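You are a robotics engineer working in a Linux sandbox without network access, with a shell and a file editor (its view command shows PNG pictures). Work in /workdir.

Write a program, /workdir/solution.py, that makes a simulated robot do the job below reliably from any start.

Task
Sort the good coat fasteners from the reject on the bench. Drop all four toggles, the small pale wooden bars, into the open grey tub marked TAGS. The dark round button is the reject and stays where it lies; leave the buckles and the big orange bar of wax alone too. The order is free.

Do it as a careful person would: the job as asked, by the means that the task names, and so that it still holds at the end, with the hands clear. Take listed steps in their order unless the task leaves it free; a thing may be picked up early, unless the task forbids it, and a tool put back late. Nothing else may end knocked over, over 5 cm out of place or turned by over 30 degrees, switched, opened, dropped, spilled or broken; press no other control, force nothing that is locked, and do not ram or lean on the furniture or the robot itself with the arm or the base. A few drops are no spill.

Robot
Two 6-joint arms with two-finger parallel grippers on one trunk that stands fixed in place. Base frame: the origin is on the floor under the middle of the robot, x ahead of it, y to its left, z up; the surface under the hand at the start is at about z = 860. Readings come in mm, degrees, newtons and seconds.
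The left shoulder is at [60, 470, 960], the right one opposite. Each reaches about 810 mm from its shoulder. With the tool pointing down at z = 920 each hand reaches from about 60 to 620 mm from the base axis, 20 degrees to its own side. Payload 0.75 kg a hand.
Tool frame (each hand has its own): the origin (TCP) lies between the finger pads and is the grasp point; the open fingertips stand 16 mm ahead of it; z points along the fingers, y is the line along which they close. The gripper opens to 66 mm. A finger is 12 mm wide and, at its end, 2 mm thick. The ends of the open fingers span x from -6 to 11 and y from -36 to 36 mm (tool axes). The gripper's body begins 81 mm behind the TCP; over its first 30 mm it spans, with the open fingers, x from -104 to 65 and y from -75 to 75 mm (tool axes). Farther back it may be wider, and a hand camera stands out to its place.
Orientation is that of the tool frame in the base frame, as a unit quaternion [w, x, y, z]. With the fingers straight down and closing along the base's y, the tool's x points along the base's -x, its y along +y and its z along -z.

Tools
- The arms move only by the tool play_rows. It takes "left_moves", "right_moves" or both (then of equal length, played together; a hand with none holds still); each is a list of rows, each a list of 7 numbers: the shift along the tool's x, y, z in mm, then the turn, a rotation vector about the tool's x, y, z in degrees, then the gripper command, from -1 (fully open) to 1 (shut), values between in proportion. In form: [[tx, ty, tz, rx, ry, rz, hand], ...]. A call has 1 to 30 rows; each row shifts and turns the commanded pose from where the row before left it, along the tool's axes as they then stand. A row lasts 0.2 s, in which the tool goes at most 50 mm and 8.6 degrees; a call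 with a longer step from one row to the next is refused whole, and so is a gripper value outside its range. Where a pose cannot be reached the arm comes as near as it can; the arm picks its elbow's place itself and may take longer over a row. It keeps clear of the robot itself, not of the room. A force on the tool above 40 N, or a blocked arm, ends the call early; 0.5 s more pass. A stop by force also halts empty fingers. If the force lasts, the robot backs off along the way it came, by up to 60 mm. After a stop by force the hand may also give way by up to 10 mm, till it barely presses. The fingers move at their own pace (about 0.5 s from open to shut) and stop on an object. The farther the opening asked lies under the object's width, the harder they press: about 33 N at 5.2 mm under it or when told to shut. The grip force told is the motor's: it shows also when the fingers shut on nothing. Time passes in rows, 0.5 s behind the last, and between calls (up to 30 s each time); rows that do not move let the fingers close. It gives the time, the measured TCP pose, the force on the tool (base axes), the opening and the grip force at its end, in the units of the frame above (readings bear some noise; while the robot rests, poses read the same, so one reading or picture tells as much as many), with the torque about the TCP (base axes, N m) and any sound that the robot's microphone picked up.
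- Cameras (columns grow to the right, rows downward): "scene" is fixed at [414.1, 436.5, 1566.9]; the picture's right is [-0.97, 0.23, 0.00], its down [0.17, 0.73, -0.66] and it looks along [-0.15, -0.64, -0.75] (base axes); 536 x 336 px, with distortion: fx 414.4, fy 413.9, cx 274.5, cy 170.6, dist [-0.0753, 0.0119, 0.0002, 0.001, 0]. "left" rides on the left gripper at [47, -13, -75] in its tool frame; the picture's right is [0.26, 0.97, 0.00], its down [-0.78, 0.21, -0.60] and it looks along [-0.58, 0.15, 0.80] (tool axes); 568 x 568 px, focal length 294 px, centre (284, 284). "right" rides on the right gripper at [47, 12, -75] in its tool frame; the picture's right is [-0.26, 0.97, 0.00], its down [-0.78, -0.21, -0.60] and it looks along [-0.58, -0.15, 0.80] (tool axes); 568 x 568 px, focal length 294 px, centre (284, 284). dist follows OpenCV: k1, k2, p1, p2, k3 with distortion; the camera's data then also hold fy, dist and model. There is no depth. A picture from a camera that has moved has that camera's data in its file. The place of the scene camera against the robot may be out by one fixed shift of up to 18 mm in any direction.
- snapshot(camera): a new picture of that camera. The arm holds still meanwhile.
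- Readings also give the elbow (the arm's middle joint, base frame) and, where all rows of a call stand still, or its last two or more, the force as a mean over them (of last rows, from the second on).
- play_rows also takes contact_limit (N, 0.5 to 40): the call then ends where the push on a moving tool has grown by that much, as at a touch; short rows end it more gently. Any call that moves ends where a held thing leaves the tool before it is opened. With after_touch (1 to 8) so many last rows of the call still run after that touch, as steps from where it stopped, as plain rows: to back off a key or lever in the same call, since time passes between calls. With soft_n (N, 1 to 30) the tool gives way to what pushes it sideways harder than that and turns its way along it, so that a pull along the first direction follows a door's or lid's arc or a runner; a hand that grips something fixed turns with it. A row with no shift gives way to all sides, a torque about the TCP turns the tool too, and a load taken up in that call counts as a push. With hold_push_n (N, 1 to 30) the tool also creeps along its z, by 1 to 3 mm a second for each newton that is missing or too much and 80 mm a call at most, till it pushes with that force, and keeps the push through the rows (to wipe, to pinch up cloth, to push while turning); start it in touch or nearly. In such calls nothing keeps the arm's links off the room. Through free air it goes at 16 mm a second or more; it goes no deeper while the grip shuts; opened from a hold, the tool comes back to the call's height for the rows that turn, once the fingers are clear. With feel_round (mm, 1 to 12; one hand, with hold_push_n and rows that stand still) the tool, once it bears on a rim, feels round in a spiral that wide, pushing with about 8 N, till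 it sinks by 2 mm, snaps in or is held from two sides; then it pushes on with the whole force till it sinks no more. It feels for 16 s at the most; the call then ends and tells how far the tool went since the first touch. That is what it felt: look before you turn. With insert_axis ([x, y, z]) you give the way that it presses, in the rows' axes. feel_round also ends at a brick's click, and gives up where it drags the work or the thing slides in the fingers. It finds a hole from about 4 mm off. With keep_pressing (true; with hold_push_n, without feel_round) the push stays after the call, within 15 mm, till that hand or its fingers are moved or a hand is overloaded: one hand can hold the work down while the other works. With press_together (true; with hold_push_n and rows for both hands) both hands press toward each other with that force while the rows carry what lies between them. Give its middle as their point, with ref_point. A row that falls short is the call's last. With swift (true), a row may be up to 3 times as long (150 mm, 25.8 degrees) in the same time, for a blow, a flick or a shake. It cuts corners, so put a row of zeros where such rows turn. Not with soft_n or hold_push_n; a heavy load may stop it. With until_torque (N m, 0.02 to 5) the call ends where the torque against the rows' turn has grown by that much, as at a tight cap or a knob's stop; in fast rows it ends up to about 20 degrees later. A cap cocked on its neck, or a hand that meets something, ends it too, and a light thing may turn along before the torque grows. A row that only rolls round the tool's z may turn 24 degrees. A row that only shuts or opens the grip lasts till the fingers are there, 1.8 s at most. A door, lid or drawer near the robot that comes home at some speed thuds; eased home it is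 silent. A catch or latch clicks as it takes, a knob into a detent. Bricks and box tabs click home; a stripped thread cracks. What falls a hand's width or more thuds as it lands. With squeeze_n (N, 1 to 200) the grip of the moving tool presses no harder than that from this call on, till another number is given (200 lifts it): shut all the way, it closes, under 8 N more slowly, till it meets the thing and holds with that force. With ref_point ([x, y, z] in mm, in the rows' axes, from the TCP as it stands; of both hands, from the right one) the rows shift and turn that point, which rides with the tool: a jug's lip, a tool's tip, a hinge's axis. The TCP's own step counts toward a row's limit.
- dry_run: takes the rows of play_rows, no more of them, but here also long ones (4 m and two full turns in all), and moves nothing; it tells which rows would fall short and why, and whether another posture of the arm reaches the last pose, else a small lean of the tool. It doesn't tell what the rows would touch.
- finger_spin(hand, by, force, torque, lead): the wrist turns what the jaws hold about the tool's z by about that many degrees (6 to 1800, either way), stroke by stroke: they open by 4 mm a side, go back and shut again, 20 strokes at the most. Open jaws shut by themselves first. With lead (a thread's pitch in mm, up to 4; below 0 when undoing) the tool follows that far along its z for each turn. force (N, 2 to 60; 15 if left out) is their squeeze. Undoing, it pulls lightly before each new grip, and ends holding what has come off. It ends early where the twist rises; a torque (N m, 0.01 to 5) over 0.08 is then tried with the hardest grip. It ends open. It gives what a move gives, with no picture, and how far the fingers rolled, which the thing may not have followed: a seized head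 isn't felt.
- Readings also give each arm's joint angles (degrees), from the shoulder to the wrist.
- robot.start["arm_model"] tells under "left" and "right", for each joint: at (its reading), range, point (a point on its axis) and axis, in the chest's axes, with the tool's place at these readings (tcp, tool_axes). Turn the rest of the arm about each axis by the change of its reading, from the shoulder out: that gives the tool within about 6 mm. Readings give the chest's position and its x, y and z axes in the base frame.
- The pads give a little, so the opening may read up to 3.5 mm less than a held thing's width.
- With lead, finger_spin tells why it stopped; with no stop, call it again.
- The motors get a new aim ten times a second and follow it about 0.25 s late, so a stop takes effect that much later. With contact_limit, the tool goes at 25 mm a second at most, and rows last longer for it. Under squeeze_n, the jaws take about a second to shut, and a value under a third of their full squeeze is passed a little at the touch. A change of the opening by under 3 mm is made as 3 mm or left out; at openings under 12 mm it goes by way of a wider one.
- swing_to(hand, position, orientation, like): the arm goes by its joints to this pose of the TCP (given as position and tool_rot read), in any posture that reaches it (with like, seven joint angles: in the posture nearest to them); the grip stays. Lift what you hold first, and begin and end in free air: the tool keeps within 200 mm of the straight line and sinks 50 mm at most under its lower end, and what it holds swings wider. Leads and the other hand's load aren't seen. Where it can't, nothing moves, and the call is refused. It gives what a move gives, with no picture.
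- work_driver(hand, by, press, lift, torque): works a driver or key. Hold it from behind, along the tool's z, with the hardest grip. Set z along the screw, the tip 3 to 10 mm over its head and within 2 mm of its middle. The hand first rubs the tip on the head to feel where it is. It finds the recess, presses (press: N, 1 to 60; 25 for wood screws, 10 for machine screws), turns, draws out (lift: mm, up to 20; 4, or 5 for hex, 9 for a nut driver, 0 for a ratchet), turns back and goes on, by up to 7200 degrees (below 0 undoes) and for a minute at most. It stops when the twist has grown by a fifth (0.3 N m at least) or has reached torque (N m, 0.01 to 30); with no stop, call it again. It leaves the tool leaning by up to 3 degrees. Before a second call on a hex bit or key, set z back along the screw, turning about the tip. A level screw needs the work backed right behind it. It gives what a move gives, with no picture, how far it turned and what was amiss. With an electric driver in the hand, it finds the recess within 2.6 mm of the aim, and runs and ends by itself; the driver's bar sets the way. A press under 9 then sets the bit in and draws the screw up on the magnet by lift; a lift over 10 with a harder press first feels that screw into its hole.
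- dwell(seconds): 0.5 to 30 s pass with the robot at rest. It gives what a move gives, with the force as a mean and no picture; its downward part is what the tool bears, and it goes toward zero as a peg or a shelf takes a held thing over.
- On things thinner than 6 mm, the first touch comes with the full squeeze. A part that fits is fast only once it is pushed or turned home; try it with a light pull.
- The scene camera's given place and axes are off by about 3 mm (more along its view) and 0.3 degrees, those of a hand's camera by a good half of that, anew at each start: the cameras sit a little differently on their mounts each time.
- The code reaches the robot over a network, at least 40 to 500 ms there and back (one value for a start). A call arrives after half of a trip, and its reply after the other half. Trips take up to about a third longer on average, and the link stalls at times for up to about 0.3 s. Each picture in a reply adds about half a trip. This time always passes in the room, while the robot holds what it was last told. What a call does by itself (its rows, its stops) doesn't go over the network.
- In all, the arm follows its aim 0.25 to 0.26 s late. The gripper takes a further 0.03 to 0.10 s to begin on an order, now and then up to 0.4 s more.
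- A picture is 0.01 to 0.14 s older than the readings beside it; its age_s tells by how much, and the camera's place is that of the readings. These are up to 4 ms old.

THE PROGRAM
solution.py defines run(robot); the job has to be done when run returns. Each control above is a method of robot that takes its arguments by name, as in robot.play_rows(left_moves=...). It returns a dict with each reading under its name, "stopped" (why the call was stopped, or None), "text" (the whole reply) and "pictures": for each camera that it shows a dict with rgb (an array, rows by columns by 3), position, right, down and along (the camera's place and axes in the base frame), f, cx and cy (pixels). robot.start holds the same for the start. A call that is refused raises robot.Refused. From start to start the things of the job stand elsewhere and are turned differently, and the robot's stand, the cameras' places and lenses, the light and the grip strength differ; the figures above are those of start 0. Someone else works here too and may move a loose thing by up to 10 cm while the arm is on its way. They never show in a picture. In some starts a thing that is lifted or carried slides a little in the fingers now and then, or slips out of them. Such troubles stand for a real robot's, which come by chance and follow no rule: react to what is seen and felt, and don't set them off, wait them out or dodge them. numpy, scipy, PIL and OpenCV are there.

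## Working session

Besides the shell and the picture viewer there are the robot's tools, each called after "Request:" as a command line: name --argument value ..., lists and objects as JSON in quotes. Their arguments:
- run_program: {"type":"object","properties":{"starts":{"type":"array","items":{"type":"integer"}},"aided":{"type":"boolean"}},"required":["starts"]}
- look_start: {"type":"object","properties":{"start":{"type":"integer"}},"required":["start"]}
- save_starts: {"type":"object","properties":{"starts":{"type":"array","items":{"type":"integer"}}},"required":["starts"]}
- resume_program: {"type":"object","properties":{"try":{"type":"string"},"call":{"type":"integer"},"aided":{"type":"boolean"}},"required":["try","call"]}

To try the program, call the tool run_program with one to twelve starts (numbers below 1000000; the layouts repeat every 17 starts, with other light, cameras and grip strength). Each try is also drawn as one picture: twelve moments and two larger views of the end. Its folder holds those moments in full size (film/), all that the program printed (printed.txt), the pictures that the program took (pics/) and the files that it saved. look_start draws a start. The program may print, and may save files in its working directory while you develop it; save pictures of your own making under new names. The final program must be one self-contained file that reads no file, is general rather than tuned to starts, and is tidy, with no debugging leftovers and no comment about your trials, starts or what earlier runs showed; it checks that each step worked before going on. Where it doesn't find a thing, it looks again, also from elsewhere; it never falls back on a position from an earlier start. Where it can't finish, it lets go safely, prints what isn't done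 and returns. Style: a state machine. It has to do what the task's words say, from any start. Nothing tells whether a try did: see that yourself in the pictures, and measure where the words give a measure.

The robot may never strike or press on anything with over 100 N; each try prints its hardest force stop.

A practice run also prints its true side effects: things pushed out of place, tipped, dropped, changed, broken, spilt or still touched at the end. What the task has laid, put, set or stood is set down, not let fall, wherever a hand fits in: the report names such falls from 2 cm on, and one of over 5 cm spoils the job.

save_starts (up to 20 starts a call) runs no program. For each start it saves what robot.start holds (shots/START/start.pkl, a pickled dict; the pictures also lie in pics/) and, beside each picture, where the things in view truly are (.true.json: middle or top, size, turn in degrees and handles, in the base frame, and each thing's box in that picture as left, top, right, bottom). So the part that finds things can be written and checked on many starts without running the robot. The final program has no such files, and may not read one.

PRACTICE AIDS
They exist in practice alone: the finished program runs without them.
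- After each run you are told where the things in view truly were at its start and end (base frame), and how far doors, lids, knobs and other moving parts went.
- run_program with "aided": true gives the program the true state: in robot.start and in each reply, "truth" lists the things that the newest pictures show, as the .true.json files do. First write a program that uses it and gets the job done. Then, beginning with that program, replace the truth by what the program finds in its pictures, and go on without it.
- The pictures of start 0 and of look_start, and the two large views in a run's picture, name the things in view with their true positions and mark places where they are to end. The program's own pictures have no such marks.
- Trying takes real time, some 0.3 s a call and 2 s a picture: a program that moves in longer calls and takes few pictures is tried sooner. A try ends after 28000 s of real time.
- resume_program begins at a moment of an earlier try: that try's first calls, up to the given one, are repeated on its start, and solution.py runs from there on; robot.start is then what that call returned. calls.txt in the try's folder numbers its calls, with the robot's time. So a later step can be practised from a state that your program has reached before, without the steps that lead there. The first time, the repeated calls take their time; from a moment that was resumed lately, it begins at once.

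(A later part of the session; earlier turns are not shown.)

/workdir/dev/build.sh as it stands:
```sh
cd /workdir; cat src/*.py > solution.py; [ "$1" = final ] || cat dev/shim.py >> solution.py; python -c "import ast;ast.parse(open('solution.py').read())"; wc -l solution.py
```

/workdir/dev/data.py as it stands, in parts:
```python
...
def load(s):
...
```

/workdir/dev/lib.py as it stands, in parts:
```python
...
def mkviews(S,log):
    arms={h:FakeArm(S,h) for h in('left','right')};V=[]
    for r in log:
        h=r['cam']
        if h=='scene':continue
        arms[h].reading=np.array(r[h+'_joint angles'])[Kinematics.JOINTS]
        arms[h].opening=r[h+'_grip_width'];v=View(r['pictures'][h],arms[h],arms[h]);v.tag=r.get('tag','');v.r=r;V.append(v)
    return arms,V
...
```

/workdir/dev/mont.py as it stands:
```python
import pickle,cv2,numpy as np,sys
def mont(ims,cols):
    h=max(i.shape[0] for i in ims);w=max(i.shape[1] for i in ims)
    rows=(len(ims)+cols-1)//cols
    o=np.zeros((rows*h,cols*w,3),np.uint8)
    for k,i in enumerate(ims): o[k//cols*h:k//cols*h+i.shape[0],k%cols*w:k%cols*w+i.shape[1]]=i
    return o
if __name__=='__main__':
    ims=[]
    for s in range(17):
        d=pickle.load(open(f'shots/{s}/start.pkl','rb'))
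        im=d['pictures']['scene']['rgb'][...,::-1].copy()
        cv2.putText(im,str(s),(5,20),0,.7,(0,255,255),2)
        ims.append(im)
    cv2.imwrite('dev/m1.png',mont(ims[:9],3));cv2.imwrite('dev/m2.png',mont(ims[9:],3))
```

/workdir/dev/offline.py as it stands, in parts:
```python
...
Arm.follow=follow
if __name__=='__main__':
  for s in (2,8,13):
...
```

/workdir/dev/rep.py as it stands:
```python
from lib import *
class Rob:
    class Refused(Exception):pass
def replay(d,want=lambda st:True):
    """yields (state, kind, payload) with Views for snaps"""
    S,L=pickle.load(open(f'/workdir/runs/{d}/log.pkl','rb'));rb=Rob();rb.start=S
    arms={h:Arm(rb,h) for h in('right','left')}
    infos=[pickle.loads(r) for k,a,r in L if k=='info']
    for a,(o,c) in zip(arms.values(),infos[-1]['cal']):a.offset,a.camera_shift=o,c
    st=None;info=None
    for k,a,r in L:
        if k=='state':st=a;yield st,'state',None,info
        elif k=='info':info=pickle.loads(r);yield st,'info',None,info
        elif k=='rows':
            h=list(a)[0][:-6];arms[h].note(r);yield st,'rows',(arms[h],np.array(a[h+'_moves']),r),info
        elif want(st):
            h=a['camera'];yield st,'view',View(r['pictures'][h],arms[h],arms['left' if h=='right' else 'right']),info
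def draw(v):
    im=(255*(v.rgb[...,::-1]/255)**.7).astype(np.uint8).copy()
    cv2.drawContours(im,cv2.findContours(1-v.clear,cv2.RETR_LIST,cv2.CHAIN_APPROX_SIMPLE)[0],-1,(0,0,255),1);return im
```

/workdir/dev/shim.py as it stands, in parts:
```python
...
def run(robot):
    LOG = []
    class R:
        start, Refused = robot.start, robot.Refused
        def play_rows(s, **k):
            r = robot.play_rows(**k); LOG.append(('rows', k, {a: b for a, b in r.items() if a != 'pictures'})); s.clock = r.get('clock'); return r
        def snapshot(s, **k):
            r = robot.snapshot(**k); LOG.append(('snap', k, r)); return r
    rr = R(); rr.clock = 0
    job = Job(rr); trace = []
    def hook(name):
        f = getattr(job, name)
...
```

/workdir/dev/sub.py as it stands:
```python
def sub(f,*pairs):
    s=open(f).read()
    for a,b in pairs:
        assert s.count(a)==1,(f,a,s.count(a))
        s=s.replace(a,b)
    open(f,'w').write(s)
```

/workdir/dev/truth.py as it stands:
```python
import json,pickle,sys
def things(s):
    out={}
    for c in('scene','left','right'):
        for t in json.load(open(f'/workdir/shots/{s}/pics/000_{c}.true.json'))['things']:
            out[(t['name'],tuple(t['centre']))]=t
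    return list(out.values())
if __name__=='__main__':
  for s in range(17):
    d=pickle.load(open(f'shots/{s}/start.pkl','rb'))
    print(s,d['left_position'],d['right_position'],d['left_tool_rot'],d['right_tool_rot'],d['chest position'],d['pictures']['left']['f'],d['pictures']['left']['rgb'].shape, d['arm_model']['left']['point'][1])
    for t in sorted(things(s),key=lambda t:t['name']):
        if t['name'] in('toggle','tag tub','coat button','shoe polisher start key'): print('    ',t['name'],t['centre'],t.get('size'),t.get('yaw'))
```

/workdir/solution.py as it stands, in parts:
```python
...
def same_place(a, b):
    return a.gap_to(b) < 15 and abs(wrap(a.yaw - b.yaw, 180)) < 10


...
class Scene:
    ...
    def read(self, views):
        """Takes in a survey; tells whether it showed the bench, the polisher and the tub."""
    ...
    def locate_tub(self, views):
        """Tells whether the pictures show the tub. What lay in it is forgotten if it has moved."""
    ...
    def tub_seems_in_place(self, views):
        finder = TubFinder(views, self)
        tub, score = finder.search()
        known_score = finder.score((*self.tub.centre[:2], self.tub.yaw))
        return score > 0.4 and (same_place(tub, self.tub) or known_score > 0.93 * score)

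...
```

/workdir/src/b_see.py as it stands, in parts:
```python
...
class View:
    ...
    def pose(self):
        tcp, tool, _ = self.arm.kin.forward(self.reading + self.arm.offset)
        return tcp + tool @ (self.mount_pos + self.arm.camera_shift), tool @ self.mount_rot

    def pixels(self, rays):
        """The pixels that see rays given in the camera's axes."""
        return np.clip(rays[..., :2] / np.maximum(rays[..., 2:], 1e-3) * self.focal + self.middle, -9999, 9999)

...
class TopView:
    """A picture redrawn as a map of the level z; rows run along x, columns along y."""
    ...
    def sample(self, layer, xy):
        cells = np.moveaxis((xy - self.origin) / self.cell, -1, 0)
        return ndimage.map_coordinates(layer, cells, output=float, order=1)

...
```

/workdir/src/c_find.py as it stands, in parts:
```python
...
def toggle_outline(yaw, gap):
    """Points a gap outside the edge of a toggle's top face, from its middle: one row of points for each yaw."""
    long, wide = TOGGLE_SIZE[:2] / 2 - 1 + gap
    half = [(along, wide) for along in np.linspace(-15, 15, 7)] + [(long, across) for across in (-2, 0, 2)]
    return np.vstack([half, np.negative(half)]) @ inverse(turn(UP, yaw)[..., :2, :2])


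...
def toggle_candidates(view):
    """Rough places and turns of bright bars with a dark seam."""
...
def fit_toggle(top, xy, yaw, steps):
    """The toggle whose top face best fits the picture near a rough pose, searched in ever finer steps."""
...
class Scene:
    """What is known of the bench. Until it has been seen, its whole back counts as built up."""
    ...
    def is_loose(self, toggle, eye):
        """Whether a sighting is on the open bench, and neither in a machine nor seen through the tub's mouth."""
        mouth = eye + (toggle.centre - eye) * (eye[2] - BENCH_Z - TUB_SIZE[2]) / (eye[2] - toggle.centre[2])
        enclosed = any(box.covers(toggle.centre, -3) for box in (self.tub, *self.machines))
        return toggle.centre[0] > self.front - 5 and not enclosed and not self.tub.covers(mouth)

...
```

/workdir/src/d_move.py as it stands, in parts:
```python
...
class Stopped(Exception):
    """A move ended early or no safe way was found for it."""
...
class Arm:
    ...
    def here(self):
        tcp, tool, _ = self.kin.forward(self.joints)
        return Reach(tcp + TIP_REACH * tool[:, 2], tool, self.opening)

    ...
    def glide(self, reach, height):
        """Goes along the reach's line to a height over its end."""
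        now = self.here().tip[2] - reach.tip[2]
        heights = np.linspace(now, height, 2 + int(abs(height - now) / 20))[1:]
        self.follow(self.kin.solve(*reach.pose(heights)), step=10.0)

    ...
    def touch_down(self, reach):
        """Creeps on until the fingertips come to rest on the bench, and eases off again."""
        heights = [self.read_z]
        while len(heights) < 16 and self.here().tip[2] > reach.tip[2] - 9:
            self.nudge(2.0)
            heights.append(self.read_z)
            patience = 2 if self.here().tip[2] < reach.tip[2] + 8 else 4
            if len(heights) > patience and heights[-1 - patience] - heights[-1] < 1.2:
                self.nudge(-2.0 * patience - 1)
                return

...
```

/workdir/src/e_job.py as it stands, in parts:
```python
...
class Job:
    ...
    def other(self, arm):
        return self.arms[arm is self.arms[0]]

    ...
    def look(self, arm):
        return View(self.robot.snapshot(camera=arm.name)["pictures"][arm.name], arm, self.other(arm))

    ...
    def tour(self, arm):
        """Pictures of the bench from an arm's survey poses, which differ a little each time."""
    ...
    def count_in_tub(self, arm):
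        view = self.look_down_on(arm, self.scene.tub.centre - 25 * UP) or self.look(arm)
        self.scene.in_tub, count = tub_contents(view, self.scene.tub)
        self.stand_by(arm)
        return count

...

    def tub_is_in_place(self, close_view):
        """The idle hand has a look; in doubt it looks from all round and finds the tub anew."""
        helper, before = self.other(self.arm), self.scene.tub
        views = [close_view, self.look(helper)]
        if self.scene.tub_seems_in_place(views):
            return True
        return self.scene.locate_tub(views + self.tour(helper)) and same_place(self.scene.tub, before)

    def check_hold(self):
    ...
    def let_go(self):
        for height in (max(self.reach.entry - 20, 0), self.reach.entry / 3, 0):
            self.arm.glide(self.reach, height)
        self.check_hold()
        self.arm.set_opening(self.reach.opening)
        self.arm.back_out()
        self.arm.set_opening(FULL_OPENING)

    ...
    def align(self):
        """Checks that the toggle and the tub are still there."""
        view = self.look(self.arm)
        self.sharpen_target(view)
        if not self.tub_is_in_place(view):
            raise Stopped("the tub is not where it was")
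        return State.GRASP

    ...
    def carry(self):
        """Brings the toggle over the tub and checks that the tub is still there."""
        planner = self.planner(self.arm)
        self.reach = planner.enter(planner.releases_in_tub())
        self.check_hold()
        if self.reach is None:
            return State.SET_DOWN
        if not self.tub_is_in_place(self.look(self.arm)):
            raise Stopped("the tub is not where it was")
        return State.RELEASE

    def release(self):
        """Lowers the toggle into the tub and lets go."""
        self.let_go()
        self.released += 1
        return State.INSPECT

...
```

```bash
cd /workdir && python - <<'EOF'
import sys; sys.path.insert(0,'dev')
from sub import sub
sub('src/d_move.py',
 ("patience = 2 if self.here().tip[2] < reach.tip[2] + 8 else 4","patience = 2 if self.here().tip[2] < reach.tip[2] + 4 else 4"))
sub('src/e_job.py',
 ('''    def tub_is_in_place(self, close_view):
        """The idle hand has a look; in doubt it looks from all round and finds the tub anew."""
        helper, before = self.other(self.arm), self.scene.tub
        views = [close_view, self.look(helper)]
        if self.scene.tub_seems_in_place(views):
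            return True
        return self.scene.locate_tub(views + self.tour(helper)) and same_place(self.scene.tub, before)
''','''    def check_tub(self, close_view):
        """The idle hand has a look too; in doubt it looks from all round and finds the tub anew."""
        helper, before = self.other(close_view.arm), self.scene.tub
        views = [close_view, self.look(helper)]
        if self.scene.tub_seems_in_place(views):
            return
        if not self.scene.locate_tub(views + self.tour(helper)) or not same_place(self.scene.tub, before):
            raise Stopped("the tub is not where it was")
'''),
 ('''        if not self.tub_is_in_place(view):
            raise Stopped("the tub is not where it was")
''','''        self.check_tub(view)
'''),
 ('''        if not self.tub_is_in_place(self.look(self.arm)):
            raise Stopped("the tub is not where it was")
''','''        self.check_tub(self.look(self.arm))
'''),
 ('''        self.scene.in_tub, count = tub_contents''','''        self.check_tub(view)
        self.scene.in_tub, count = tub_contents'''),
 ('''        for height in (max(self.reach.entry - 20, 0), self.reach.entry / 3, 0):
            self.arm.glide(self.reach, height)
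''','''        self.arm.glide(self.reach, self.reach.entry / 3)
        self.arm.glide(self.reach, 0.0)
'''),
 ('''        """Lowers the toggle into the tub and lets go."""
''','''        """Lowers the toggle into the tub, with a last look from just over the rim, and lets go."""
        self.arm.glide(self.reach, max(self.reach.entry - 20, 0))
        self.check_tub(self.look(self.arm))
'''))
s=open('dev/shim.py').read()
s=s.replace("""        def play_rows(s, **k):
""","""        seen = {}
        def play_rows(s, **k):
            st = [e[1] for e in LOG if e[0] == 'state']; key = (st[-1], st.count(st[-1]))
            (name, rows), = k.items()
            if key in PLAN and key not in s.seen and len(rows) > 3 and rows[0][6] == 1:
                s.seen[key] = 1
                s.play_rows(**{name: rows[:int(len(rows) * PLAN[key]) + 1]})
                r = s.play_rows(**{name: [[0] * 6 + [0.4]] * 3 + [[0] * 6 + [1]] * 3})
                return dict(r, stopped='injected slip at %s' % r[name[:-6] + '_position'])
""").replace("    LOG = []\n","    LOG = []\n    PLAN = {('carry', 1): 0.35, ('lift', 3): 0.9, ('carry', 3): 0.6, ('carry', 5): 0.8}\n")
open('dev/shim_slip.py','w').write(s)
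EOF
cat src/*.py dev/shim_slip.py > solution.py; python -c "import solution"
```

```text
(no output)
```

Request:
run_program --starts '[2004,2009,2013,2020]'

```text
start 2004: the program ran to its end; ended at 1469 s after 678 calls; force stops 0; side effects: none; picture: runs/010_start2004/film.png
truly, at the start (base frame, mm): toggle middle [418.0, -203.0, 865.0], turned 0.0 degrees; tag tub middle [377.0, -82.0, 890.0], turned 127.0 degrees; toggle middle [346.0, -203.0, 865.0], turned -50.0 degrees; toggle middle [357.0, 61.0, 865.0], turned -119.0 degrees; toggle middle [267.0, 127.0, 865.0], turned -176.0 degrees; shoe polisher stop key middle [508.0, -220.0, 1020.0], slid to -0.0 (shut 0.0, open 2.0); shoe polisher start key middle [508.0, -160.0, 1020.0], slid to -0.0 (shut 0.0, open 2.0); coat button middle [370.0, -308.0, 863.0], turned -90.0 degrees; shoe polisher brush middle [590.0, -370.0, 995.0], turned to 0.0 degrees (shut 0.0, open 360.0); bar of shoe wax middle [350.0, -438.0, 875.0], turned -6.0 degrees; belt buckle middle [321.0, 270.0, 864.0], turned -90.0 degrees; ultrasonic cleaner power switch middle [455.0, 355.0, 907.0], slid to -0.0 (shut 0.0, open 16.0); belt buckle middle [321.0, 380.0, 864.0], turned -90.0 degrees; leather shoe middle [430.0, -618.0, 906.0], turned -90.0 degrees; shoe care bench brushes drawer middle [442.0, -390.0, 694.0], slid to 0.0 (shut 0.0, open 300.0); ultrasonic cleaner timer dial middle [455.0, 420.0, 907.0], turned to 0.0 degrees (shut 0.0, open 70.0)
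truly, at the end (base frame, mm): toggle middle [361.0, -77.0, 870.0], turned 17.0 degrees; tag tub middle [377.0, -82.0, 890.0], turned 126.0 degrees; toggle middle [394.0, -55.0, 869.0], turned 14.0 degrees; toggle middle [421.0, 8.0, 865.0], turned 72.0 degrees; toggle middle [386.0, -92.0, 870.0], turned -179.0 degrees; belt buckle middle [321.0, 270.0, 864.0], turned -90.0 degrees; belt buckle middle [321.0, 380.0, 864.0], turned -90.0 degrees; shoe polisher stop key middle [508.0, -220.0, 1020.0], slid to -0.0 (shut 0.0, open 2.0); coat button middle [370.0, -308.0, 863.0], turned -90.0 degrees; ultrasonic cleaner power switch middle [455.0, 355.0, 907.0], slid to -0.0 (shut 0.0, open 16.0); bar of shoe wax middle [350.0, -438.0, 875.0], turned -6.0 degrees; ultrasonic cleaner timer dial middle [455.0, 420.0, 907.0], turned to 0.0 degrees (shut 0.0, open 70.0); shoe polisher start key middle [508.0, -160.0, 1020.0], slid to -0.0 (shut 0.0, open 2.0); shoe polisher brush middle [590.0, -370.0, 995.0], turned to 0.0 degrees (shut 0.0, open 360.0); ultrasonic cleaner start key middle [463.0, 510.0, 893.0], slid to -0.0 (shut 0.0, open 2.0); ultrasonic cleaner lid middle [575.0, 450.0, 977.0], turned to -0.0 degrees (shut 0.0, open 100.0)
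truly, parts that move: shoe polisher stop key slides from 0 (shut) to 2 (open) mm: -0 at the start, -0 to -0 on the way, -0 at the end; shoe polisher start key slides from 0 (shut) to 2 (open) mm: -0 at the start, -0 to -0 on the way, -0 at the end; shoe polisher brush turns from 0 (shut) to 360 (open) degrees: 0 at the start, 0 to 0 on the way, 0 at the end; ultrasonic cleaner power switch slides from 0 (shut) to 16 (open) mm: -0 at the start, -0 to -0 on the way, -0 at the end; shoe care bench brushes drawer slides from 0 (shut) to 300 (open) mm: 0 at the start, 0 to 0 on the way, 0 at the end; ultrasonic cleaner timer dial turns from 0 (shut) to 70 (open) degrees: 0 at the start, 0 to 0 on the way, 0 at the end; ultrasonic cleaner start key slides from 0 (shut) to 2 (open) mm: -0 at the start, -0 to -0 on the way, -0 at the end; ultrasonic cleaner lid turns from 0 (shut) to 100 (open) degrees: -0 at the start, -0 to -0 on the way, -0 at the end
GRASP: the toggle is not where it was
CARRY: the left arm stopped: injected slip at [299.2, 53.0, 968.9]
LIFT: the left arm stopped: injected slip at [443.9, 95.9, 973.6]
CARRY: the left arm stopped: injected slip at [392.3, 3.2, 963.8]
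CARRY: the right arm stopped: injected slip at [372.2, -80.0, 971.6]
Not done: 3 of 4 toggles were seen in the tub, 0 on the bench.
surv(4) appr(l [356, 66] o38 c0 l0) gras(z34.4 w38.0) reco() surv(4) appr(l [265, 130] o38 c1 l0) gras(z0.9 w10.8) carr(h0 l0) reco() surv(4) appr(r [311, 55] o38 c16 l15) gras(z-4.7 w8.8) carr(h17 l0) insp(1) appr(l [445, 102] o38 c3 l0) gras(z-0.4 w10.8) reco() surv(3) appr(l [440, 104] o38 c2 l0) gras(z-0.5 w10.8) carr(h0 l0) reco() surv(2) appr(r [347, -201] o38 c27 l29) gras(z-0.3 w10.8) carr(h17 l9) insp(2) appr(r [419, -201] o38 c39 l8) gras(z-2.9 w10.8) carr(h2 l9) reco() surv(0) veri(3) surv(0) veri(3) surv(0) veri(3) surv(0) veri(3) fini() t=1469.0

start 2009: the program ran to its end; ended at 742 s after 454 calls; force stops 0; side effects: none; picture: runs/010_start2009/film.png
truly, at the start (base frame, mm): toggle middle [446.0, -129.0, 865.0], turned -68.0 degrees; tag tub middle [458.0, -5.0, 890.0], turned 81.0 degrees; toggle middle [356.0, -153.0, 865.0], turned 74.0 degrees; toggle middle [414.0, 222.0, 865.0], turned 81.0 degrees; toggle middle [353.0, 29.0, 865.0], turned -176.0 degrees; shoe polisher start key middle [558.0, -110.0, 1020.0], slid to -0.0 (shut 0.0, open 2.0); shoe polisher stop key middle [558.0, -170.0, 1020.0], slid to -0.0 (shut 0.0, open 2.0); coat button middle [420.0, -232.0, 863.0], turned -90.0 degrees; belt buckle middle [371.0, 320.0, 864.0], turned -90.0 degrees; bar of shoe wax middle [400.0, -362.0, 875.0], turned -6.0 degrees; belt buckle middle [371.0, 430.0, 864.0], turned -90.0 degrees; ultrasonic cleaner power switch middle [506.0, 405.0, 907.0], slid to -0.0 (shut 0.0, open 16.0); shoe polisher brush middle [640.0, -320.0, 995.0], turned to 0.0 degrees (shut 0.0, open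 360.0)
truly, at the end (base frame, mm): toggle middle [474.0, -30.0, 869.0], turned -19.0 degrees; tag tub middle [458.0, -5.0, 890.0], turned 81.0 degrees; toggle middle [453.0, 33.0, 869.0], turned 152.0 degrees; toggle middle [482.0, 10.0, 869.0], turned 97.0 degrees; toggle middle [448.0, -42.0, 870.0], turned 162.0 degrees; belt buckle middle [371.0, 320.0, 864.0], turned -90.0 degrees; bar of shoe wax middle [400.0, -362.0, 875.0], turned -6.0 degrees; belt buckle middle [371.0, 430.0, 864.0], turned -90.0 degrees; coat button middle [420.0, -232.0, 863.0], turned -90.0 degrees; shoe polisher stop key middle [558.0, -170.0, 1020.0], slid to -0.0 (shut 0.0, open 2.0); ultrasonic cleaner timer dial middle [505.0, 470.0, 907.0], turned to 0.0 degrees (shut 0.0, open 70.0); shoe polisher start key middle [558.0, -110.0, 1020.0], slid to -0.0 (shut 0.0, open 2.0); shoe polisher brush middle [640.0, -320.0, 995.0], turned to 0.0 degrees (shut 0.0, open 360.0); leather shoe middle [480.0, -568.0, 906.0], turned -90.0 degrees; ultrasonic cleaner lid middle [625.0, 500.0, 977.0], turned to -0.0 degrees (shut 0.0, open 100.0)
truly, parts that move: shoe polisher start key slides from 0 (shut) to 2 (open) mm: -0 at the start, -0 to -0 on the way, -0 at the end; shoe polisher stop key slides from 0 (shut) to 2 (open) mm: -0 at the start, -0 to -0 on the way, -0 at the end; ultrasonic cleaner power switch slides from 0 (shut) to 16 (open) mm: -0 at the start, -0 to -0 on the way, -0 at the end; shoe polisher brush turns from 0 (shut) to 360 (open) degrees: 0 at the start, 0 to 0 on the way, 0 at the end; ultrasonic cleaner timer dial turns from 0 (shut) to 70 (open) degrees: 0 at the start, 0 to 0 on the way, 0 at the end; ultrasonic cleaner lid turns from 0 (shut) to 100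 (open) degrees: -0 at the start, -0 to -0 on the way, -0 at the end; ultrasonic cleaner start key slides from 0 (shut) to 2 (open) mm: -0 at the start, -0 to -0 on the way, -0 at the end; shoe care bench wax drawer slides from 0 (shut) to 300 (open) mm: 0 at the start, 0 to 0 on the way, 0 at the end
GRASP: the toggle is not where it was
CARRY: the right arm stopped: injected slip at [386.7, -93.6, 973.5]
LIFT: the right arm stopped: injected slip at [451.7, -140.9, 974.2]
CARRY: the right arm stopped: injected slip at [447.6, -55.2, 972.6]
CARRY: the right arm stopped: injected slip at [427.4, -22.2, 975.1]
All four toggles are in the tub.
surv(4) appr(l [411, 220] o38 c0 l0) gras(z35.3 w38.1) reco() surv(4) appr(r [352, -152] o38 c1 l0) gras(z-3.7 w11.1) carr(h0 l0) reco() surv(4) appr(l [483, 266] o38 c0 l0) gras(z2.6 w11.1) carr(h17 l20) insp(1) appr(r [441, -128] o38 c8 l7) gras(z-4.1 w11.1) reco() surv(3) appr(r [446, -141] o38 c1 l0) gras(z-4.2 w11.1) carr(h0 l0) reco() surv(2) appr(l [350, 29] o38 c4 l0) gras(z1.5 w11.1) carr(h17 l20) insp(3) appr(r [383, -100] o38 c8 l7) gras(z-3.8 w11.1) carr(h0 l7) reco() surv(0) veri(4) fini() t=742.3

start 2013: the program ran to its end; ended at 1346 s after 664 calls; force stops 0; side effects: none; picture: runs/010_start2013/film.png
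truly, at the start (base frame, mm): toggle middle [416.0, -190.0, 865.0], turned 94.0 degrees; tag tub middle [371.0, -56.0, 890.0], turned 6.0 degrees; toggle middle [258.0, -72.0, 865.0], turned 2.0 degrees; toggle middle [344.0, 38.0, 865.0], turned 133.0 degrees; toggle middle [231.0, 140.0, 865.0], turned 176.0 degrees; shoe polisher start key middle [458.0, -160.0, 1020.0], slid to -0.0 (shut 0.0, open 2.0); shoe polisher stop key middle [458.0, -220.0, 1020.0], slid to -0.0 (shut 0.0, open 2.0); coat button middle [320.0, -284.0, 863.0], turned -90.0 degrees; belt buckle middle [271.0, 270.0, 864.0], turned -90.0 degrees; shoe polisher brush middle [540.0, -370.0, 995.0], turned to 0.0 degrees (shut 0.0, open 360.0); bar of shoe wax middle [300.0, -414.0, 875.0], turned -6.0 degrees; ultrasonic cleaner power switch middle [405.0, 355.0, 907.0], slid to -0.0 (shut 0.0, open 16.0); belt buckle middle [271.0, 380.0, 864.0], turned -90.0 degrees
truly, at the end (base frame, mm): toggle middle [409.0, -25.0, 869.0], turned -11.0 degrees; tag tub middle [399.0, -44.0, 890.0], turned 6.0 degrees; toggle middle [386.0, -47.0, 869.0], turned 141.0 degrees; toggle middle [351.0, 48.0, 865.0], turned 146.0 degrees; toggle middle [346.0, 31.0, 872.0], turned -89.0 degrees; shoe polisher stop key middle [458.0, -220.0, 1020.0], slid to -0.0 (shut 0.0, open 2.0); ultrasonic cleaner power switch middle [405.0, 355.0, 907.0], slid to -0.0 (shut 0.0, open 16.0); shoe polisher start key middle [458.0, -160.0, 1020.0], slid to -0.0 (shut 0.0, open 2.0); belt buckle middle [271.0, 380.0, 864.0], turned -90.0 degrees; belt buckle middle [271.0, 270.0, 864.0], turned -90.0 degrees; coat button middle [320.0, -284.0, 863.0], turned -90.0 degrees; bar of shoe wax middle [300.0, -414.0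, 875.0], turned -6.0 degrees; ultrasonic cleaner timer dial middle [405.0, 420.0, 907.0], turned to 0.0 degrees (shut 0.0, open 70.0); shoe polisher brush middle [540.0, -370.0, 995.0], turned to 0.0 degrees (shut 0.0, open 360.0); ultrasonic cleaner lid middle [525.0, 450.0, 977.0], turned to -0.0 degrees (shut 0.0, open 100.0); leather shoe middle [380.0, -618.0, 906.0], turned -90.0 degrees
truly, parts that move: shoe polisher start key slides from 0 (shut) to 2 (open) mm: -0 at the start, -0 to -0 on the way, -0 at the end; shoe polisher stop key slides from 0 (shut) to 2 (open) mm: -0 at the start, -0 to -0 on the way, -0 at the end; shoe polisher brush turns from 0 (shut) to 360 (open) degrees: 0 at the start, 0 to 0 on the way, 0 at the end; ultrasonic cleaner power switch slides from 0 (shut) to 16 (open) mm: -0 at the start, -0 to -0 on the way, -0 at the end; ultrasonic cleaner lid turns from 0 (shut) to 100 (open) degrees: -0 at the start, -0 to -0 on the way, -0 at the end; shoe care bench brushes drawer slides from 0 (shut) to 300 (open) mm: 0 at the start, 0 to 0 on the way, 0 at the end; ultrasonic cleaner timer dial turns from 0 (shut) to 70 (open) degrees: 0 at the start, 0 to 0 on the way, 0 at the end; ultrasonic cleaner start key slides from 0 (shut) to 2 (open) mm: -0 at the start, -0 to -0 on the way, -0 at the end
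ALIGN: the tub is not where it was
CARRY: the right arm stopped: injected slip at [318.2, -48.8, 974.6]
LIFT: the left arm stopped: injected slip at [238.9, 145.4, 969.5]
CARRY: the left arm stopped: injected slip at [349.4, 35.2, 968.8]
Not done: 2 of 4 toggles were seen in the tub, 0 on the bench.
surv(4) appr(r [258, -74] o38 c4 l0) reco() surv(4) appr(r [258, -74] o38 c3 l0) gras(z-1.4 w10.8) carr(h0 l0) reco() surv(4) appr(r [245, -106] o38 c1 l0) gras(z-1.4 w10.8) carr(h17 l0) insp(1) appr(l [234, 138] o38 c2 l0) gras(z0.7 w11.0) reco() surv(3) appr(l [228, 141] o38 c3 l0) gras(z0.8 w9.0) carr(h0 l0) reco() surv(1) appr(r [413, -193] o62 c91 l22) gras(z-2.1 w38.9) carr(h17 l10) insp(2) surv(0) veri(2) surv(0) veri(2) surv(0) veri(2) surv(0) veri(2) fini() t=1345.6

start 2020: the program ran to its end; ended at 1271 s after 642 calls; force stops 0; side effects: none; picture: runs/010_start2020/film.png
truly, at the start (base frame, mm): toggle middle [359.0, -2.0, 865.0], turned -60.0 degrees; tag tub middle [447.0, 91.0, 890.0], turned 179.0 degrees; toggle middle [310.0, 59.0, 865.0], turned -165.0 degrees; toggle middle [387.0, 240.0, 865.0], turned 153.0 degrees; toggle middle [267.0, 205.0, 865.0], turned 80.0 degrees; ultrasonic cleaner power switch middle [455.0, 405.0, 907.0], slid to -0.0 (shut 0.0, open 16.0); ultrasonic cleaner timer dial middle [455.0, 470.0, 907.0], turned to 0.0 degrees (shut 0.0, open 70.0); shoe polisher start key middle [508.0, -110.0, 1020.0], slid to -0.0 (shut 0.0, open 2.0); belt buckle middle [321.0, 430.0, 864.0], turned -90.0 degrees; belt buckle middle [321.0, 320.0, 864.0], turned -90.0 degrees; coat button middle [370.0, -84.0, 863.0], turned -90.0 degrees; shoe polisher stop key middle [508.0, -170.0, 1020.0], slid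 to -0.0 (shut 0.0, open 2.0); ultrasonic cleaner lid middle [575.0, 500.0, 977.0], turned to -0.0 degrees (shut 0.0, open 100.0); bar of shoe wax middle [350.0, -214.0, 875.0], turned -6.0 degrees; ultrasonic cleaner start key middle [463.0, 560.0, 893.0], slid to -0.0 (shut 0.0, open 2.0); measuring jug middle [400.0, 770.0, 932.0], turned 110.0 degrees
truly, at the end (base frame, mm): toggle middle [377.0, 29.0, 865.0], turned 178.0 degrees; tag tub middle [447.0, 91.0, 890.0], turned 179.0 degrees; toggle middle [420.0, 73.0, 870.0], turned 117.0 degrees; toggle middle [436.0, 84.0, 869.0], turned 141.0 degrees; toggle middle [479.0, 89.0, 869.0], turned 101.0 degrees; belt buckle middle [321.0, 320.0, 864.0], turned -90.0 degrees; bar of shoe wax middle [350.0, -214.0, 875.0], turned -6.0 degrees; belt buckle middle [321.0, 430.0, 864.0], turned -90.0 degrees; shoe polisher stop key middle [508.0, -170.0, 1020.0], slid to -0.0 (shut 0.0, open 2.0); ultrasonic cleaner timer dial middle [455.0, 470.0, 907.0], turned to 0.0 degrees (shut 0.0, open 70.0); shoe polisher start key middle [508.0, -110.0, 1020.0], slid to -0.0 (shut 0.0, open 2.0); shoe polisher brush middle [590.0, -320.0, 995.0], turned to 0.0 degrees (shut 0.0, open 360.0); coat button middle [370.0, -84.0, 863.0], turned -90.0 degrees; leather shoe middle [430.0, -568.0, 906.0], turned -90.0 degrees; ultrasonic cleaner lid middle [575.0, 500.0, 977.0], turned to -0.0 degrees (shut 0.0, open 100.0); ultrasonic cleaner start key middle [463.0, 560.0, 893.0], slid to -0.0 (shut 0.0, open 2.0)
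truly, parts that move: ultrasonic cleaner power switch slides from 0 (shut) to 16 (open) mm: -0 at the start, -0 to -0 on the way, -0 at the end; ultrasonic cleaner timer dial turns from 0 (shut) to 70 (open) degrees: 0 at the start, 0 to 0 on the way, 0 at the end; shoe polisher start key slides from 0 (shut) to 2 (open) mm: -0 at the start, -0 to -0 on the way, -0 at the end; shoe polisher stop key slides from 0 (shut) to 2 (open) mm: -0 at the start, -0 to -0 on the way, -0 at the end; ultrasonic cleaner lid turns from 0 (shut) to 100 (open) degrees: -0 at the start, -0 to -0 on the way, -0 at the end; ultrasonic cleaner start key slides from 0 (shut) to 2 (open) mm: -0 at the start, -0 to -0 on the way, -0 at the end; shoe polisher brush turns from 0 (shut) to 360 (open) degrees: 0 at the start, 0 to 0 on the way, 0 at the end; shoe care bench wax drawer slides from 0 (shut) to 300 (open) mm: 0 at the start, 0 to 0 on the way, 0 at the end
CARRY: the left arm stopped: injected slip at [333.9, 146.4, 986.1]
LIFT: the left arm stopped: injected slip at [306.0, 56.2, 974.3]
CARRY: the left arm stopped: injected slip at [411.1, 74.8, 974.7]
CARRY: the right arm stopped: injected slip at [384.2, -20.1, 955.8]
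Not done: 3 of 4 toggles were seen in the tub, 0 on the bench.
surv(4) appr(l [264, 206] o38 c0 l0) gras(z-1.3 w11.1) carr(h0 l0) reco() surv(4) appr(l [384, 241] o38 c2 l0) gras(z-2.2 w11.1) carr(h17 l0) insp(1) appr(l [307, 59] o38 c3 l0) gras(z-1.9 w11.1) reco() surv(3) appr(l [308, 49] o38 c3 l0) gras(z-1.6 w9.2) carr(h0 l0) reco() surv(2) appr(l [332, 146] o26 c38 l8) gras(z-2.1 w11.1) carr(h17 l20) insp(3) appr(r [355, -2] o38 c18 l22) gras(z-0.1 w11.1) carr(h2 l22) reco() surv(0) veri(3) surv(0) veri(3) surv(0) veri(3) surv(0) veri(3) fini() t=1271.1
```

```bash
cd /workdir/dev && cat lib.py | head -20; cat > lost.py <<'EOF'
from rep import *
LOST={'010_start2004':(421,8),'010_start2013':(349,40),'010_start2020':(377,29)}
def surveys(d):
    out=[];cur=None
    for st,k,p,info in replay(d,lambda s:s=='survey'):
        if st=='survey' and k=='state':cur=[]
        if st=='survey' and k=='view':cur.append(p)
        if st=='survey' and k=='info':out.append((cur,info))
    return out
def crop(v,xy,z=869,r=55,cell=0.9):
    t=TopView(v,z,(np.array(xy)-r,np.array(xy)+r),cell);eye,rot=v.pose()
    px=v.pixels((t.points-eye)@rot).astype(np.float32)
    im=cv2.remap(v.rgb,px,None,cv2.INTER_LINEAR);im=(255*(im/255)**.7).astype(np.uint8)
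    return im[::-1,::-1],t.seen.mean()
if __name__=='__main__':
    rows=[]
    for d,xy in LOST.items():
        S=surveys(d);vs=S[-3][0];print(d,[len(s[0]) for s in S])
        cs=[crop(v,xy) for v in vs];idx=[i for i,c in enumerate(cs) if c[1]>.8]
        idx=idx[:9:2]+idx[-5:]
        rows.append(np.hstack([cs[i][0] for i in idx][:10]+[cs[0][0]*0]*(10-len(idx))))
    cv2.imwrite('/tmp/m.png',np.vstack(rows)[...,::-1])
EOF
python lost.py
```

```text
import glob,pickle,json,re,sys,types
import numpy as np
sys.path.insert(0,'/workdir/dev')
from mont import mont
from truth import things
src=''.join(open(f).read() for f in sorted(glob.glob('/workdir/src/*.py')))
sol=types.ModuleType('sol');sys.modules['sol']=sol;exec(compile(src,'sol','exec'),sol.__dict__)
globals().update({k:v for k,v in sol.__dict__.items() if not k.startswith('__')})
np.set_printoptions(precision=1,suppress=True,linewidth=200)
class FakeArm:
    def __init__(s,S,h):
        s.kin=Kinematics(S['arm_model'][h],S['chest position'],S['chest axes']);s.offset=np.zeros(6);s.camera_shift=np.zeros(3);s.name=h
    joints=None
    def spheres(s,*a):return np.zeros((0,3)),np.zeros(0)
def mkviews(S,log):
    arms={h:FakeArm(S,h) for h in('left','right')};V=[]
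    for r in log:
        h=r['cam']
        if h=='scene':continue
        arms[h].reading=np.array(r[h+'_joint angles'])[Kinematics.JOINTS]
010_start2004 [18, 18, 18, 18, 18, 18, 30, 30, 30]
010_start2013 [18, 18, 18, 18, 18, 18, 30, 30, 30]
010_start2020 [18, 18, 18, 18, 18, 30, 30, 30]
```

View /tmp/m.png

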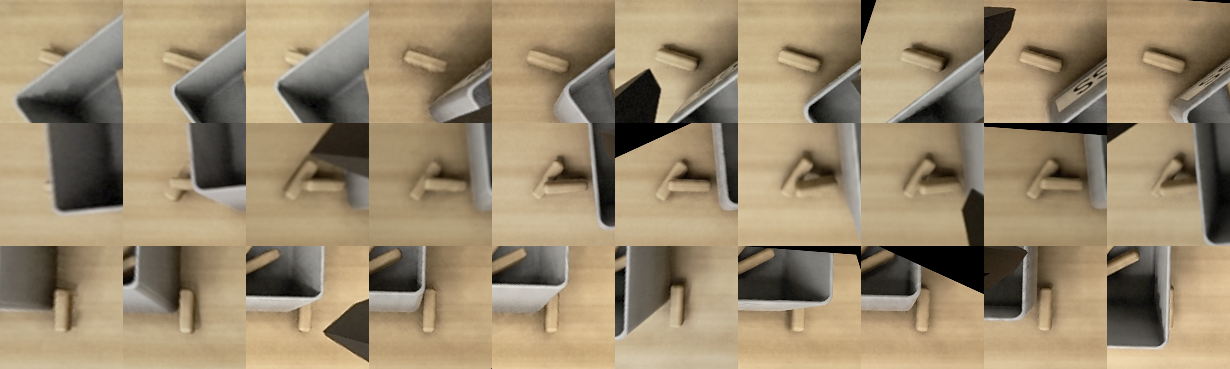

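```bash
cd /workdir/dev && cat > lost2.py <<'EOF'
from lost import *
import os
def scene_of(d,n):
    S=surveys(d);sc=Scene();sc.read(S[0][0]);sc.read(S[n][0]);return sc,S[n][0]
for d,txy in LOST.items():
    sc,vs=scene_of(d,-3);print(d,'clutter',[(b.centre[:2].round(),b.size.round()) for b in sc.clutter if np.linalg.norm(b.centre[:2]-txy)<70])
    n=0
    for i,view in enumerate(vs):
        eye=view.pose()[0]
        for xy,yaw in toggle_candidates(view):
            if np.linalg.norm(xy-txy)>20:continue
            top = TopView(view, 869, (xy - 85, xy + 85))
            fit = fit_toggle(top, xy, yaw, ((0.7, 2.5),))
            face, seam, ring = (fit.centre[:2] + toggle_outline(fit.yaw, gap) for gap in (-3.0, 2.0, 22))
            L=top.sample(top.level, face);n+=1
            if n%2: print(i,fit.centre[:2].round(),int(fit.yaw),'sc%.2f std%.2f wood%.1f lev%.2f ring%.2f/%.2f'%(fit.score,L.std(),top.sample(top.wood, face).mean(),L.mean(),np.percentile(top.sample(top.level, ring),70),np.percentile(top.sample(top.level, ring),50)),sc.is_loose(fit,eye))
EOF
python lost2.py
```

```text
010_start2004 clutter []
4 [421.   8.] 82 sc0.10 std0.12 wood0.6 lev0.02 ring0.05/-0.13 True
11 [419.  11.] 72 sc0.22 std0.16 wood1.0 lev-0.10 ring-0.06/-0.12 True
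11 [419.  11.] 72 sc0.22 std0.16 wood1.0 lev-0.10 ring-0.06/-0.13 True
12 [420.  11.] 72 sc0.22 std0.23 wood1.0 lev-0.16 ring-0.06/-0.12 True
14 [420.  13.] 72 sc0.22 std0.25 wood1.0 lev-0.12 ring-0.01/-0.05 True
15 [429.  -5.] 142 sc0.16 std0.31 wood0.9 lev-0.45 ring-0.39/-0.82 True
17 [421.  12.] 75 sc0.22 std0.16 wood1.0 lev-0.11 ring-0.09/-0.12 True
19 [420.   8.] 72 sc0.22 std0.23 wood1.0 lev-0.13 ring-0.01/-0.08 True
24 [420.  11.] 72 sc0.22 std0.20 wood1.0 lev-0.01 ring0.11/-0.01 True
010_start2013 clutter []
5 [347.  49.] 102 sc0.09 std0.58 wood0.9 lev-0.21 ring-0.04/-2.08 True
5 [348.  31.] 90 sc0.20 std0.13 wood1.0 lev0.02 ring-0.10/-1.20 True
11 [348.  22.] 92 sc0.20 std0.23 wood1.0 lev-0.19 ring-0.02/-0.22 True
11 [355.  47.] 147 sc0.12 std0.19 wood1.0 lev-0.15 ring0.00/-0.02 True
12 [363.  30.] 105 sc0.15 std0.39 wood0.9 lev-0.69 ring-0.09/-0.11 True
14 [348.  27.] 90 sc0.22 std0.20 wood1.0 lev-0.05 ring0.06/-0.05 True
15 [349.  26.] 87 sc0.22 std0.18 wood1.0 lev-0.08 ring-0.02/-0.15 True
16 [349.  33.] 90 sc0.18 std0.11 wood1.0 lev-0.09 ring-0.01/-0.19 True
17 [348.  34.] 92 sc0.20 std0.11 wood1.0 lev-0.06 ring0.01/-0.08 True
20 [347.  28.] 92 sc0.21 std0.21 wood1.0 lev-0.19 ring-0.05/-0.13 True
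24 [355.  43.] 147 sc0.16 std0.19 wood1.0 lev-0.01 ring0.12/0.09 True
25 [354.  45.] 147 sc0.08 std0.17 wood1.0 lev-0.09 ring0.02/-0.03 True
26 [353.  43.] 145 sc0.08 std0.30 wood1.0 lev-0.20 ring-0.10/-0.14 True
010_start2020 clutter []
2 [374.  30.] 0 sc0.20 std0.15 wood1.0 lev-0.09 ring-0.03/-0.06 True
5 [375.  29.] 0 sc0.22 std0.17 wood1.0 lev0.01 ring0.03/-0.09 True
6 [374.  28.] -2 sc0.22 std0.15 wood1.0 lev-0.10 ring-0.06/-0.09 True
14 [373.  30.] 175 sc0.21 std0.18 wood1.0 lev-0.04 ring-0.01/-0.07 True
18 [377.  31.] -2 sc0.19 std0.20 wood1.0 lev-0.06 ring0.02/-0.40 True
22 [375.  29.] -2 sc0.21 std0.15 wood1.0 lev-0.06 ring0.03/-0.03 True
27 [375.  29.] -2 sc0.08 std0.21 wood1.0 lev-0.22 ring-0.13/-0.16 True
```

```bash
cd /workdir/dev && cat > slide.py <<'EOF'
from lib import *
import os,collections
ims=[];words=collections.Counter()
for d in sorted(glob.glob('/workdir/runs/00[6-9]_*/log.pkl')):
    S,L=pickle.load(open(d,'rb'));st=None;w=[];out=[]
    for k,a,r in L:
        if k=='state':
            st=a
            if a=='lift':w=[];out.append(w)
        if k=='rows':
            h=list(a)[0][:-6]
            if st in('lift','carry','release') and a[h+'_moves'][0][6]==1:w.append((r[h+'_grip_width'],r[h+'_grip_force']))
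            for line in r['text'].split('\n'):
                if not re.match(r'(left|right|clock|chest)',line):words[(st,re.sub(r'[-\d.]+','#',line)[:90])]+=1
    print(d.split('/')[3][4:],*['%.1f/%.0f-%.0f'%(np.ptp(np.array(w)[:,0]),np.array(w)[:,1].min(),np.array(w)[:,1].max()) for w in out],end=' | ')
print();print(words.most_common(12))
EOF
python slide.py
```

```text
start12 0.0/32-32 0.0/32-32 0.0/32-32 0.2/32-32 | start13 0.0/30-30 0.0/30-30 0.0/29-30 0.0/30-30 | start15 0.0/32-34 0.0/32-34 0.0/33-33 0.0/33-33 | start2 0.2/26-26 0.2/26-26 0.0/26-26 0.2/26-26 | start7 0.0/32-32 0.0/32-32 0.0/32-33 0.0/31-32 | start8 0.0/23-23 0.0/23-24 0.0/23-23 0.0/23-23 | start18 0.0/33-34 0.0/33-33 0.0/32-33 0.0/33-33 | start20 0.1/33-33 0.1/32-33 0.0/32-33 0.0/32-33 | start21 0.0/33-33 0.0/33-33 0.0/32-33 | start22 0.0/32-34 0.0/33-33 0.0/33-34 0.0/33-33 | start23 0.0/32-33 0.0/33-33 0.0/32-33 0.0/33-33 | start26 0.0/24-24 0.0/24-24 0.0/24-25 0.0/24-25 | start27 0.0/32-33 0.0/33-34 0.0/32-33 0.0/32-33 | start28 0.0/32-33 0.0/33-34 0.0/33-33 0.0/33-33 | start31 0.0/28-28 0.0/28-28 0.0/27-28 0.1/28-29 | start33 0.7/0-26 0.2/25-26 0.2/24-25 0.0/25-25 | start38 0.0/32-33 0.1/33-34 0.1/32-33 0.0/33-33 | start1003 0.0/26-26 0.0/26-26 0.0/26-27 0.0/26-26 | start1005 0.0/31-31 0.0/31-32 0.0/31-31 0.0/30-32 | start1010 0.0/21-22 0.0/21-22 0.0/21-22 0.0/21-22 | start1011 0.0/29-29 0.0/28-30 0.0/29-30 0.0/29-29 | start1015 0.0/24-24 0.0/24-24 0.0/24-24 0.0/24-24 | start1016 0.0/22-23 0.3/22-22 0.3/22-22 0.0/22-23 | start1018 0.0/24-24 0.0/24-24 0.0/24-24 0.0/24-24 | start123456 0.0/22-22 1.0/0-22 0.0/22-22 0.0/22-23 | start5000 0.0/27-28 0.0/27-27 0.0/27-27 0.0/27-28 | start77777 0.0/33-34 0.0/33-34 0.0/33-33 0.0/33-33 | 
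[(('survey', 'stops so far: #, the hardest at # N'), 133), (('grasp', 'stops so far: #, the hardest at # N'), 33), (('recover', 'stops so far: #, the hardest at # N'), 15), (('release', 'stops so far: #, the hardest at # N'), 14), (('verify', 'stops so far: #, the hardest at # N'), 13), (('finish', 'stops so far: #, the hardest at # N'), 8), (('approach', 'stops so far: #, the hardest at # N'), 5), (('inspect', 'stops so far: #, the hardest at # N'), 5), (('recover', 'stopped in row # (right hand): the force on the tool passed its limit at # N (the readings'), 3), (('carry', 'stops so far: #, the hardest at # N'), 3), (('release', 'stopped in row # (right hand): the force on the tool passed its limit at # N (the readings'), 2), (('lift', 'stops so far: #, the hardest at # N'), 2)]
```

```bash
cd /workdir/dev && cat > slide2.py <<'EOF'
from lib import *
ims=[]
for d,n in (('008_start33',1),('009_start123456',2)):
    S,L=pickle.load(open(f'/workdir/runs/{d}/log.pkl','rb'));st=None;c=0
    for k,a,r in L:
        if k=='state':
            st=a;c+=a=='lift'
        if c==n and st in('lift','carry','release'):
            if k=='rows':
                h=list(a)[0][:-6];print(d,st,len(a[h+'_moves']),r['clock'],r[h+'_position'],r[h+'_grip_width'],r[h+'_grip_force'])
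        if k=='snap' and st=='carry' and c in(n,n+1) and r[a['camera']+'_grip_width']<20: ims.append(r['pictures'][a['camera']]['rgb'][180:400,170:400])
cv2.imwrite('/tmp/m.png',np.hstack(ims)[...,::-1])
EOF
python slide2.py
```

```text
008_start33 lift 3 94.9 [312.6, 62.5, 890.9] 11.6 0.4
008_start33 lift 8 97.1 [309.8, 63.2, 968.5] 10.9 25.2
008_start33 carry 11 101.7 [453.8, 103.9, 968.5] 10.9 24.8Traceback (most recent call last):
  File "/workdir/dev/slide2.py", line 11, in <module>
    if k=='snap' and st=='carry' and c in(n,n+1) and r[a['camera']+'_grip_width']<20: ims.append(r['pictures'][a['camera']]['rgb'][180:400,170:400])
                                                     ~^^^^^^^^^^^^^^^^^^^^^^^^^^^
KeyError: 'left_grip_width'
```

View /tmp/m.png

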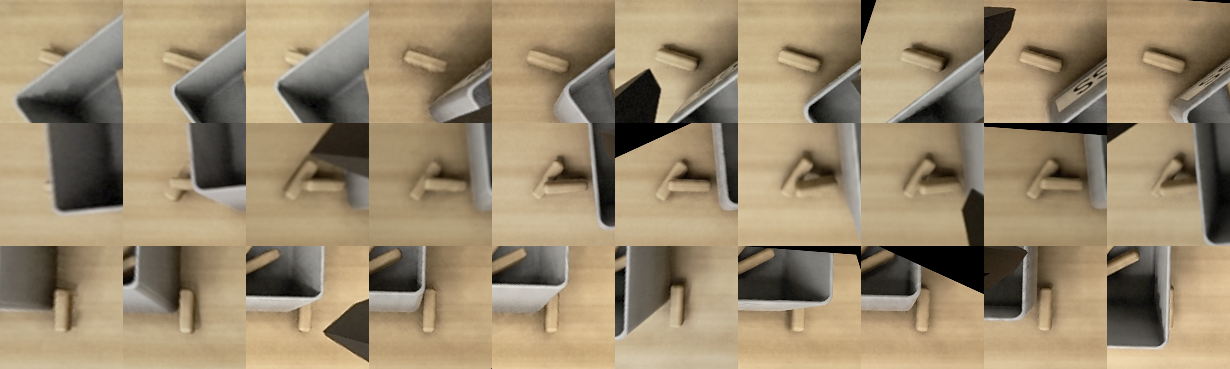

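```bash
cd /workdir/dev && sed -i "s/ and r\[a\['camera'\]+'_grip_width'\]<20/ and a['camera']==h/" slide2.py && sed -i "s/^        if c==n and st/        if k=='rows':h=list(a)[0][:-6]\n        if c==n and st/" slide2.py && python slide2.py
```

```text
008_start33 lift 3 94.9 [312.6, 62.5, 890.9] 11.6 0.4
008_start33 lift 8 97.1 [309.8, 63.2, 968.5] 10.9 25.2
008_start33 carry 11 101.7 [453.8, 103.9, 968.5] 10.9 24.8
008_start33 release 4 103.4 [453.0, 101.3, 945.6] 10.9 25.1
008_start33 release 4 104.8 [460.0, 100.5, 917.9] 10.9 24.7
008_start33 release 4 106.2 [459.4, 93.5, 893.9] 10.9 25.5
008_start33 release 4 108.3 [459.3, 93.5, 893.6] 24.8 0.0
008_start33 release 3 109.6 [458.6, 93.3, 904.7] 24.8 0.1
008_start33 release 8 111.8 [451.8, 102.9, 967.3] 24.8 0.0
008_start33 release 4 113.3 [452.2, 102.6, 968.4] 66.0 0.0
009_start123456 lift 3 156.7 [445.4, 205.4, 891.8] 12.0 0.2
009_start123456 lift 8 158.9 [443.2, 206.1, 968.0] 11.0 21.9
009_start123456 carry 30 167.0 [501.2, 51.2, 965.4] 11.0 22.2
009_start123456 carry 2 168.0 [503.3, 40.7, 966.4] 11.0 22.0
009_start123456 release 4 169.8 [516.6, 36.0, 944.5] 11.0 22.4
009_start123456 release 4 171.3 [525.4, 23.7, 916.6] 11.0 21.9
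009_start123456 release 4 172.7 [535.8, 15.2, 893.1] 11.0 22.4
009_start123456 release 4 175.1 [535.8, 15.2, 893.1] 25.0 0.1
009_start123456 release 3 176.3 [535.7, 14.5, 905.6] 25.0 0.1
009_start123456 release 8 178.8 [509.4, 39.5, 964.3] 25.0 0.1
009_start123456 release 4 180.4 [508.9, 39.8, 964.1] 66.0 0.1
```

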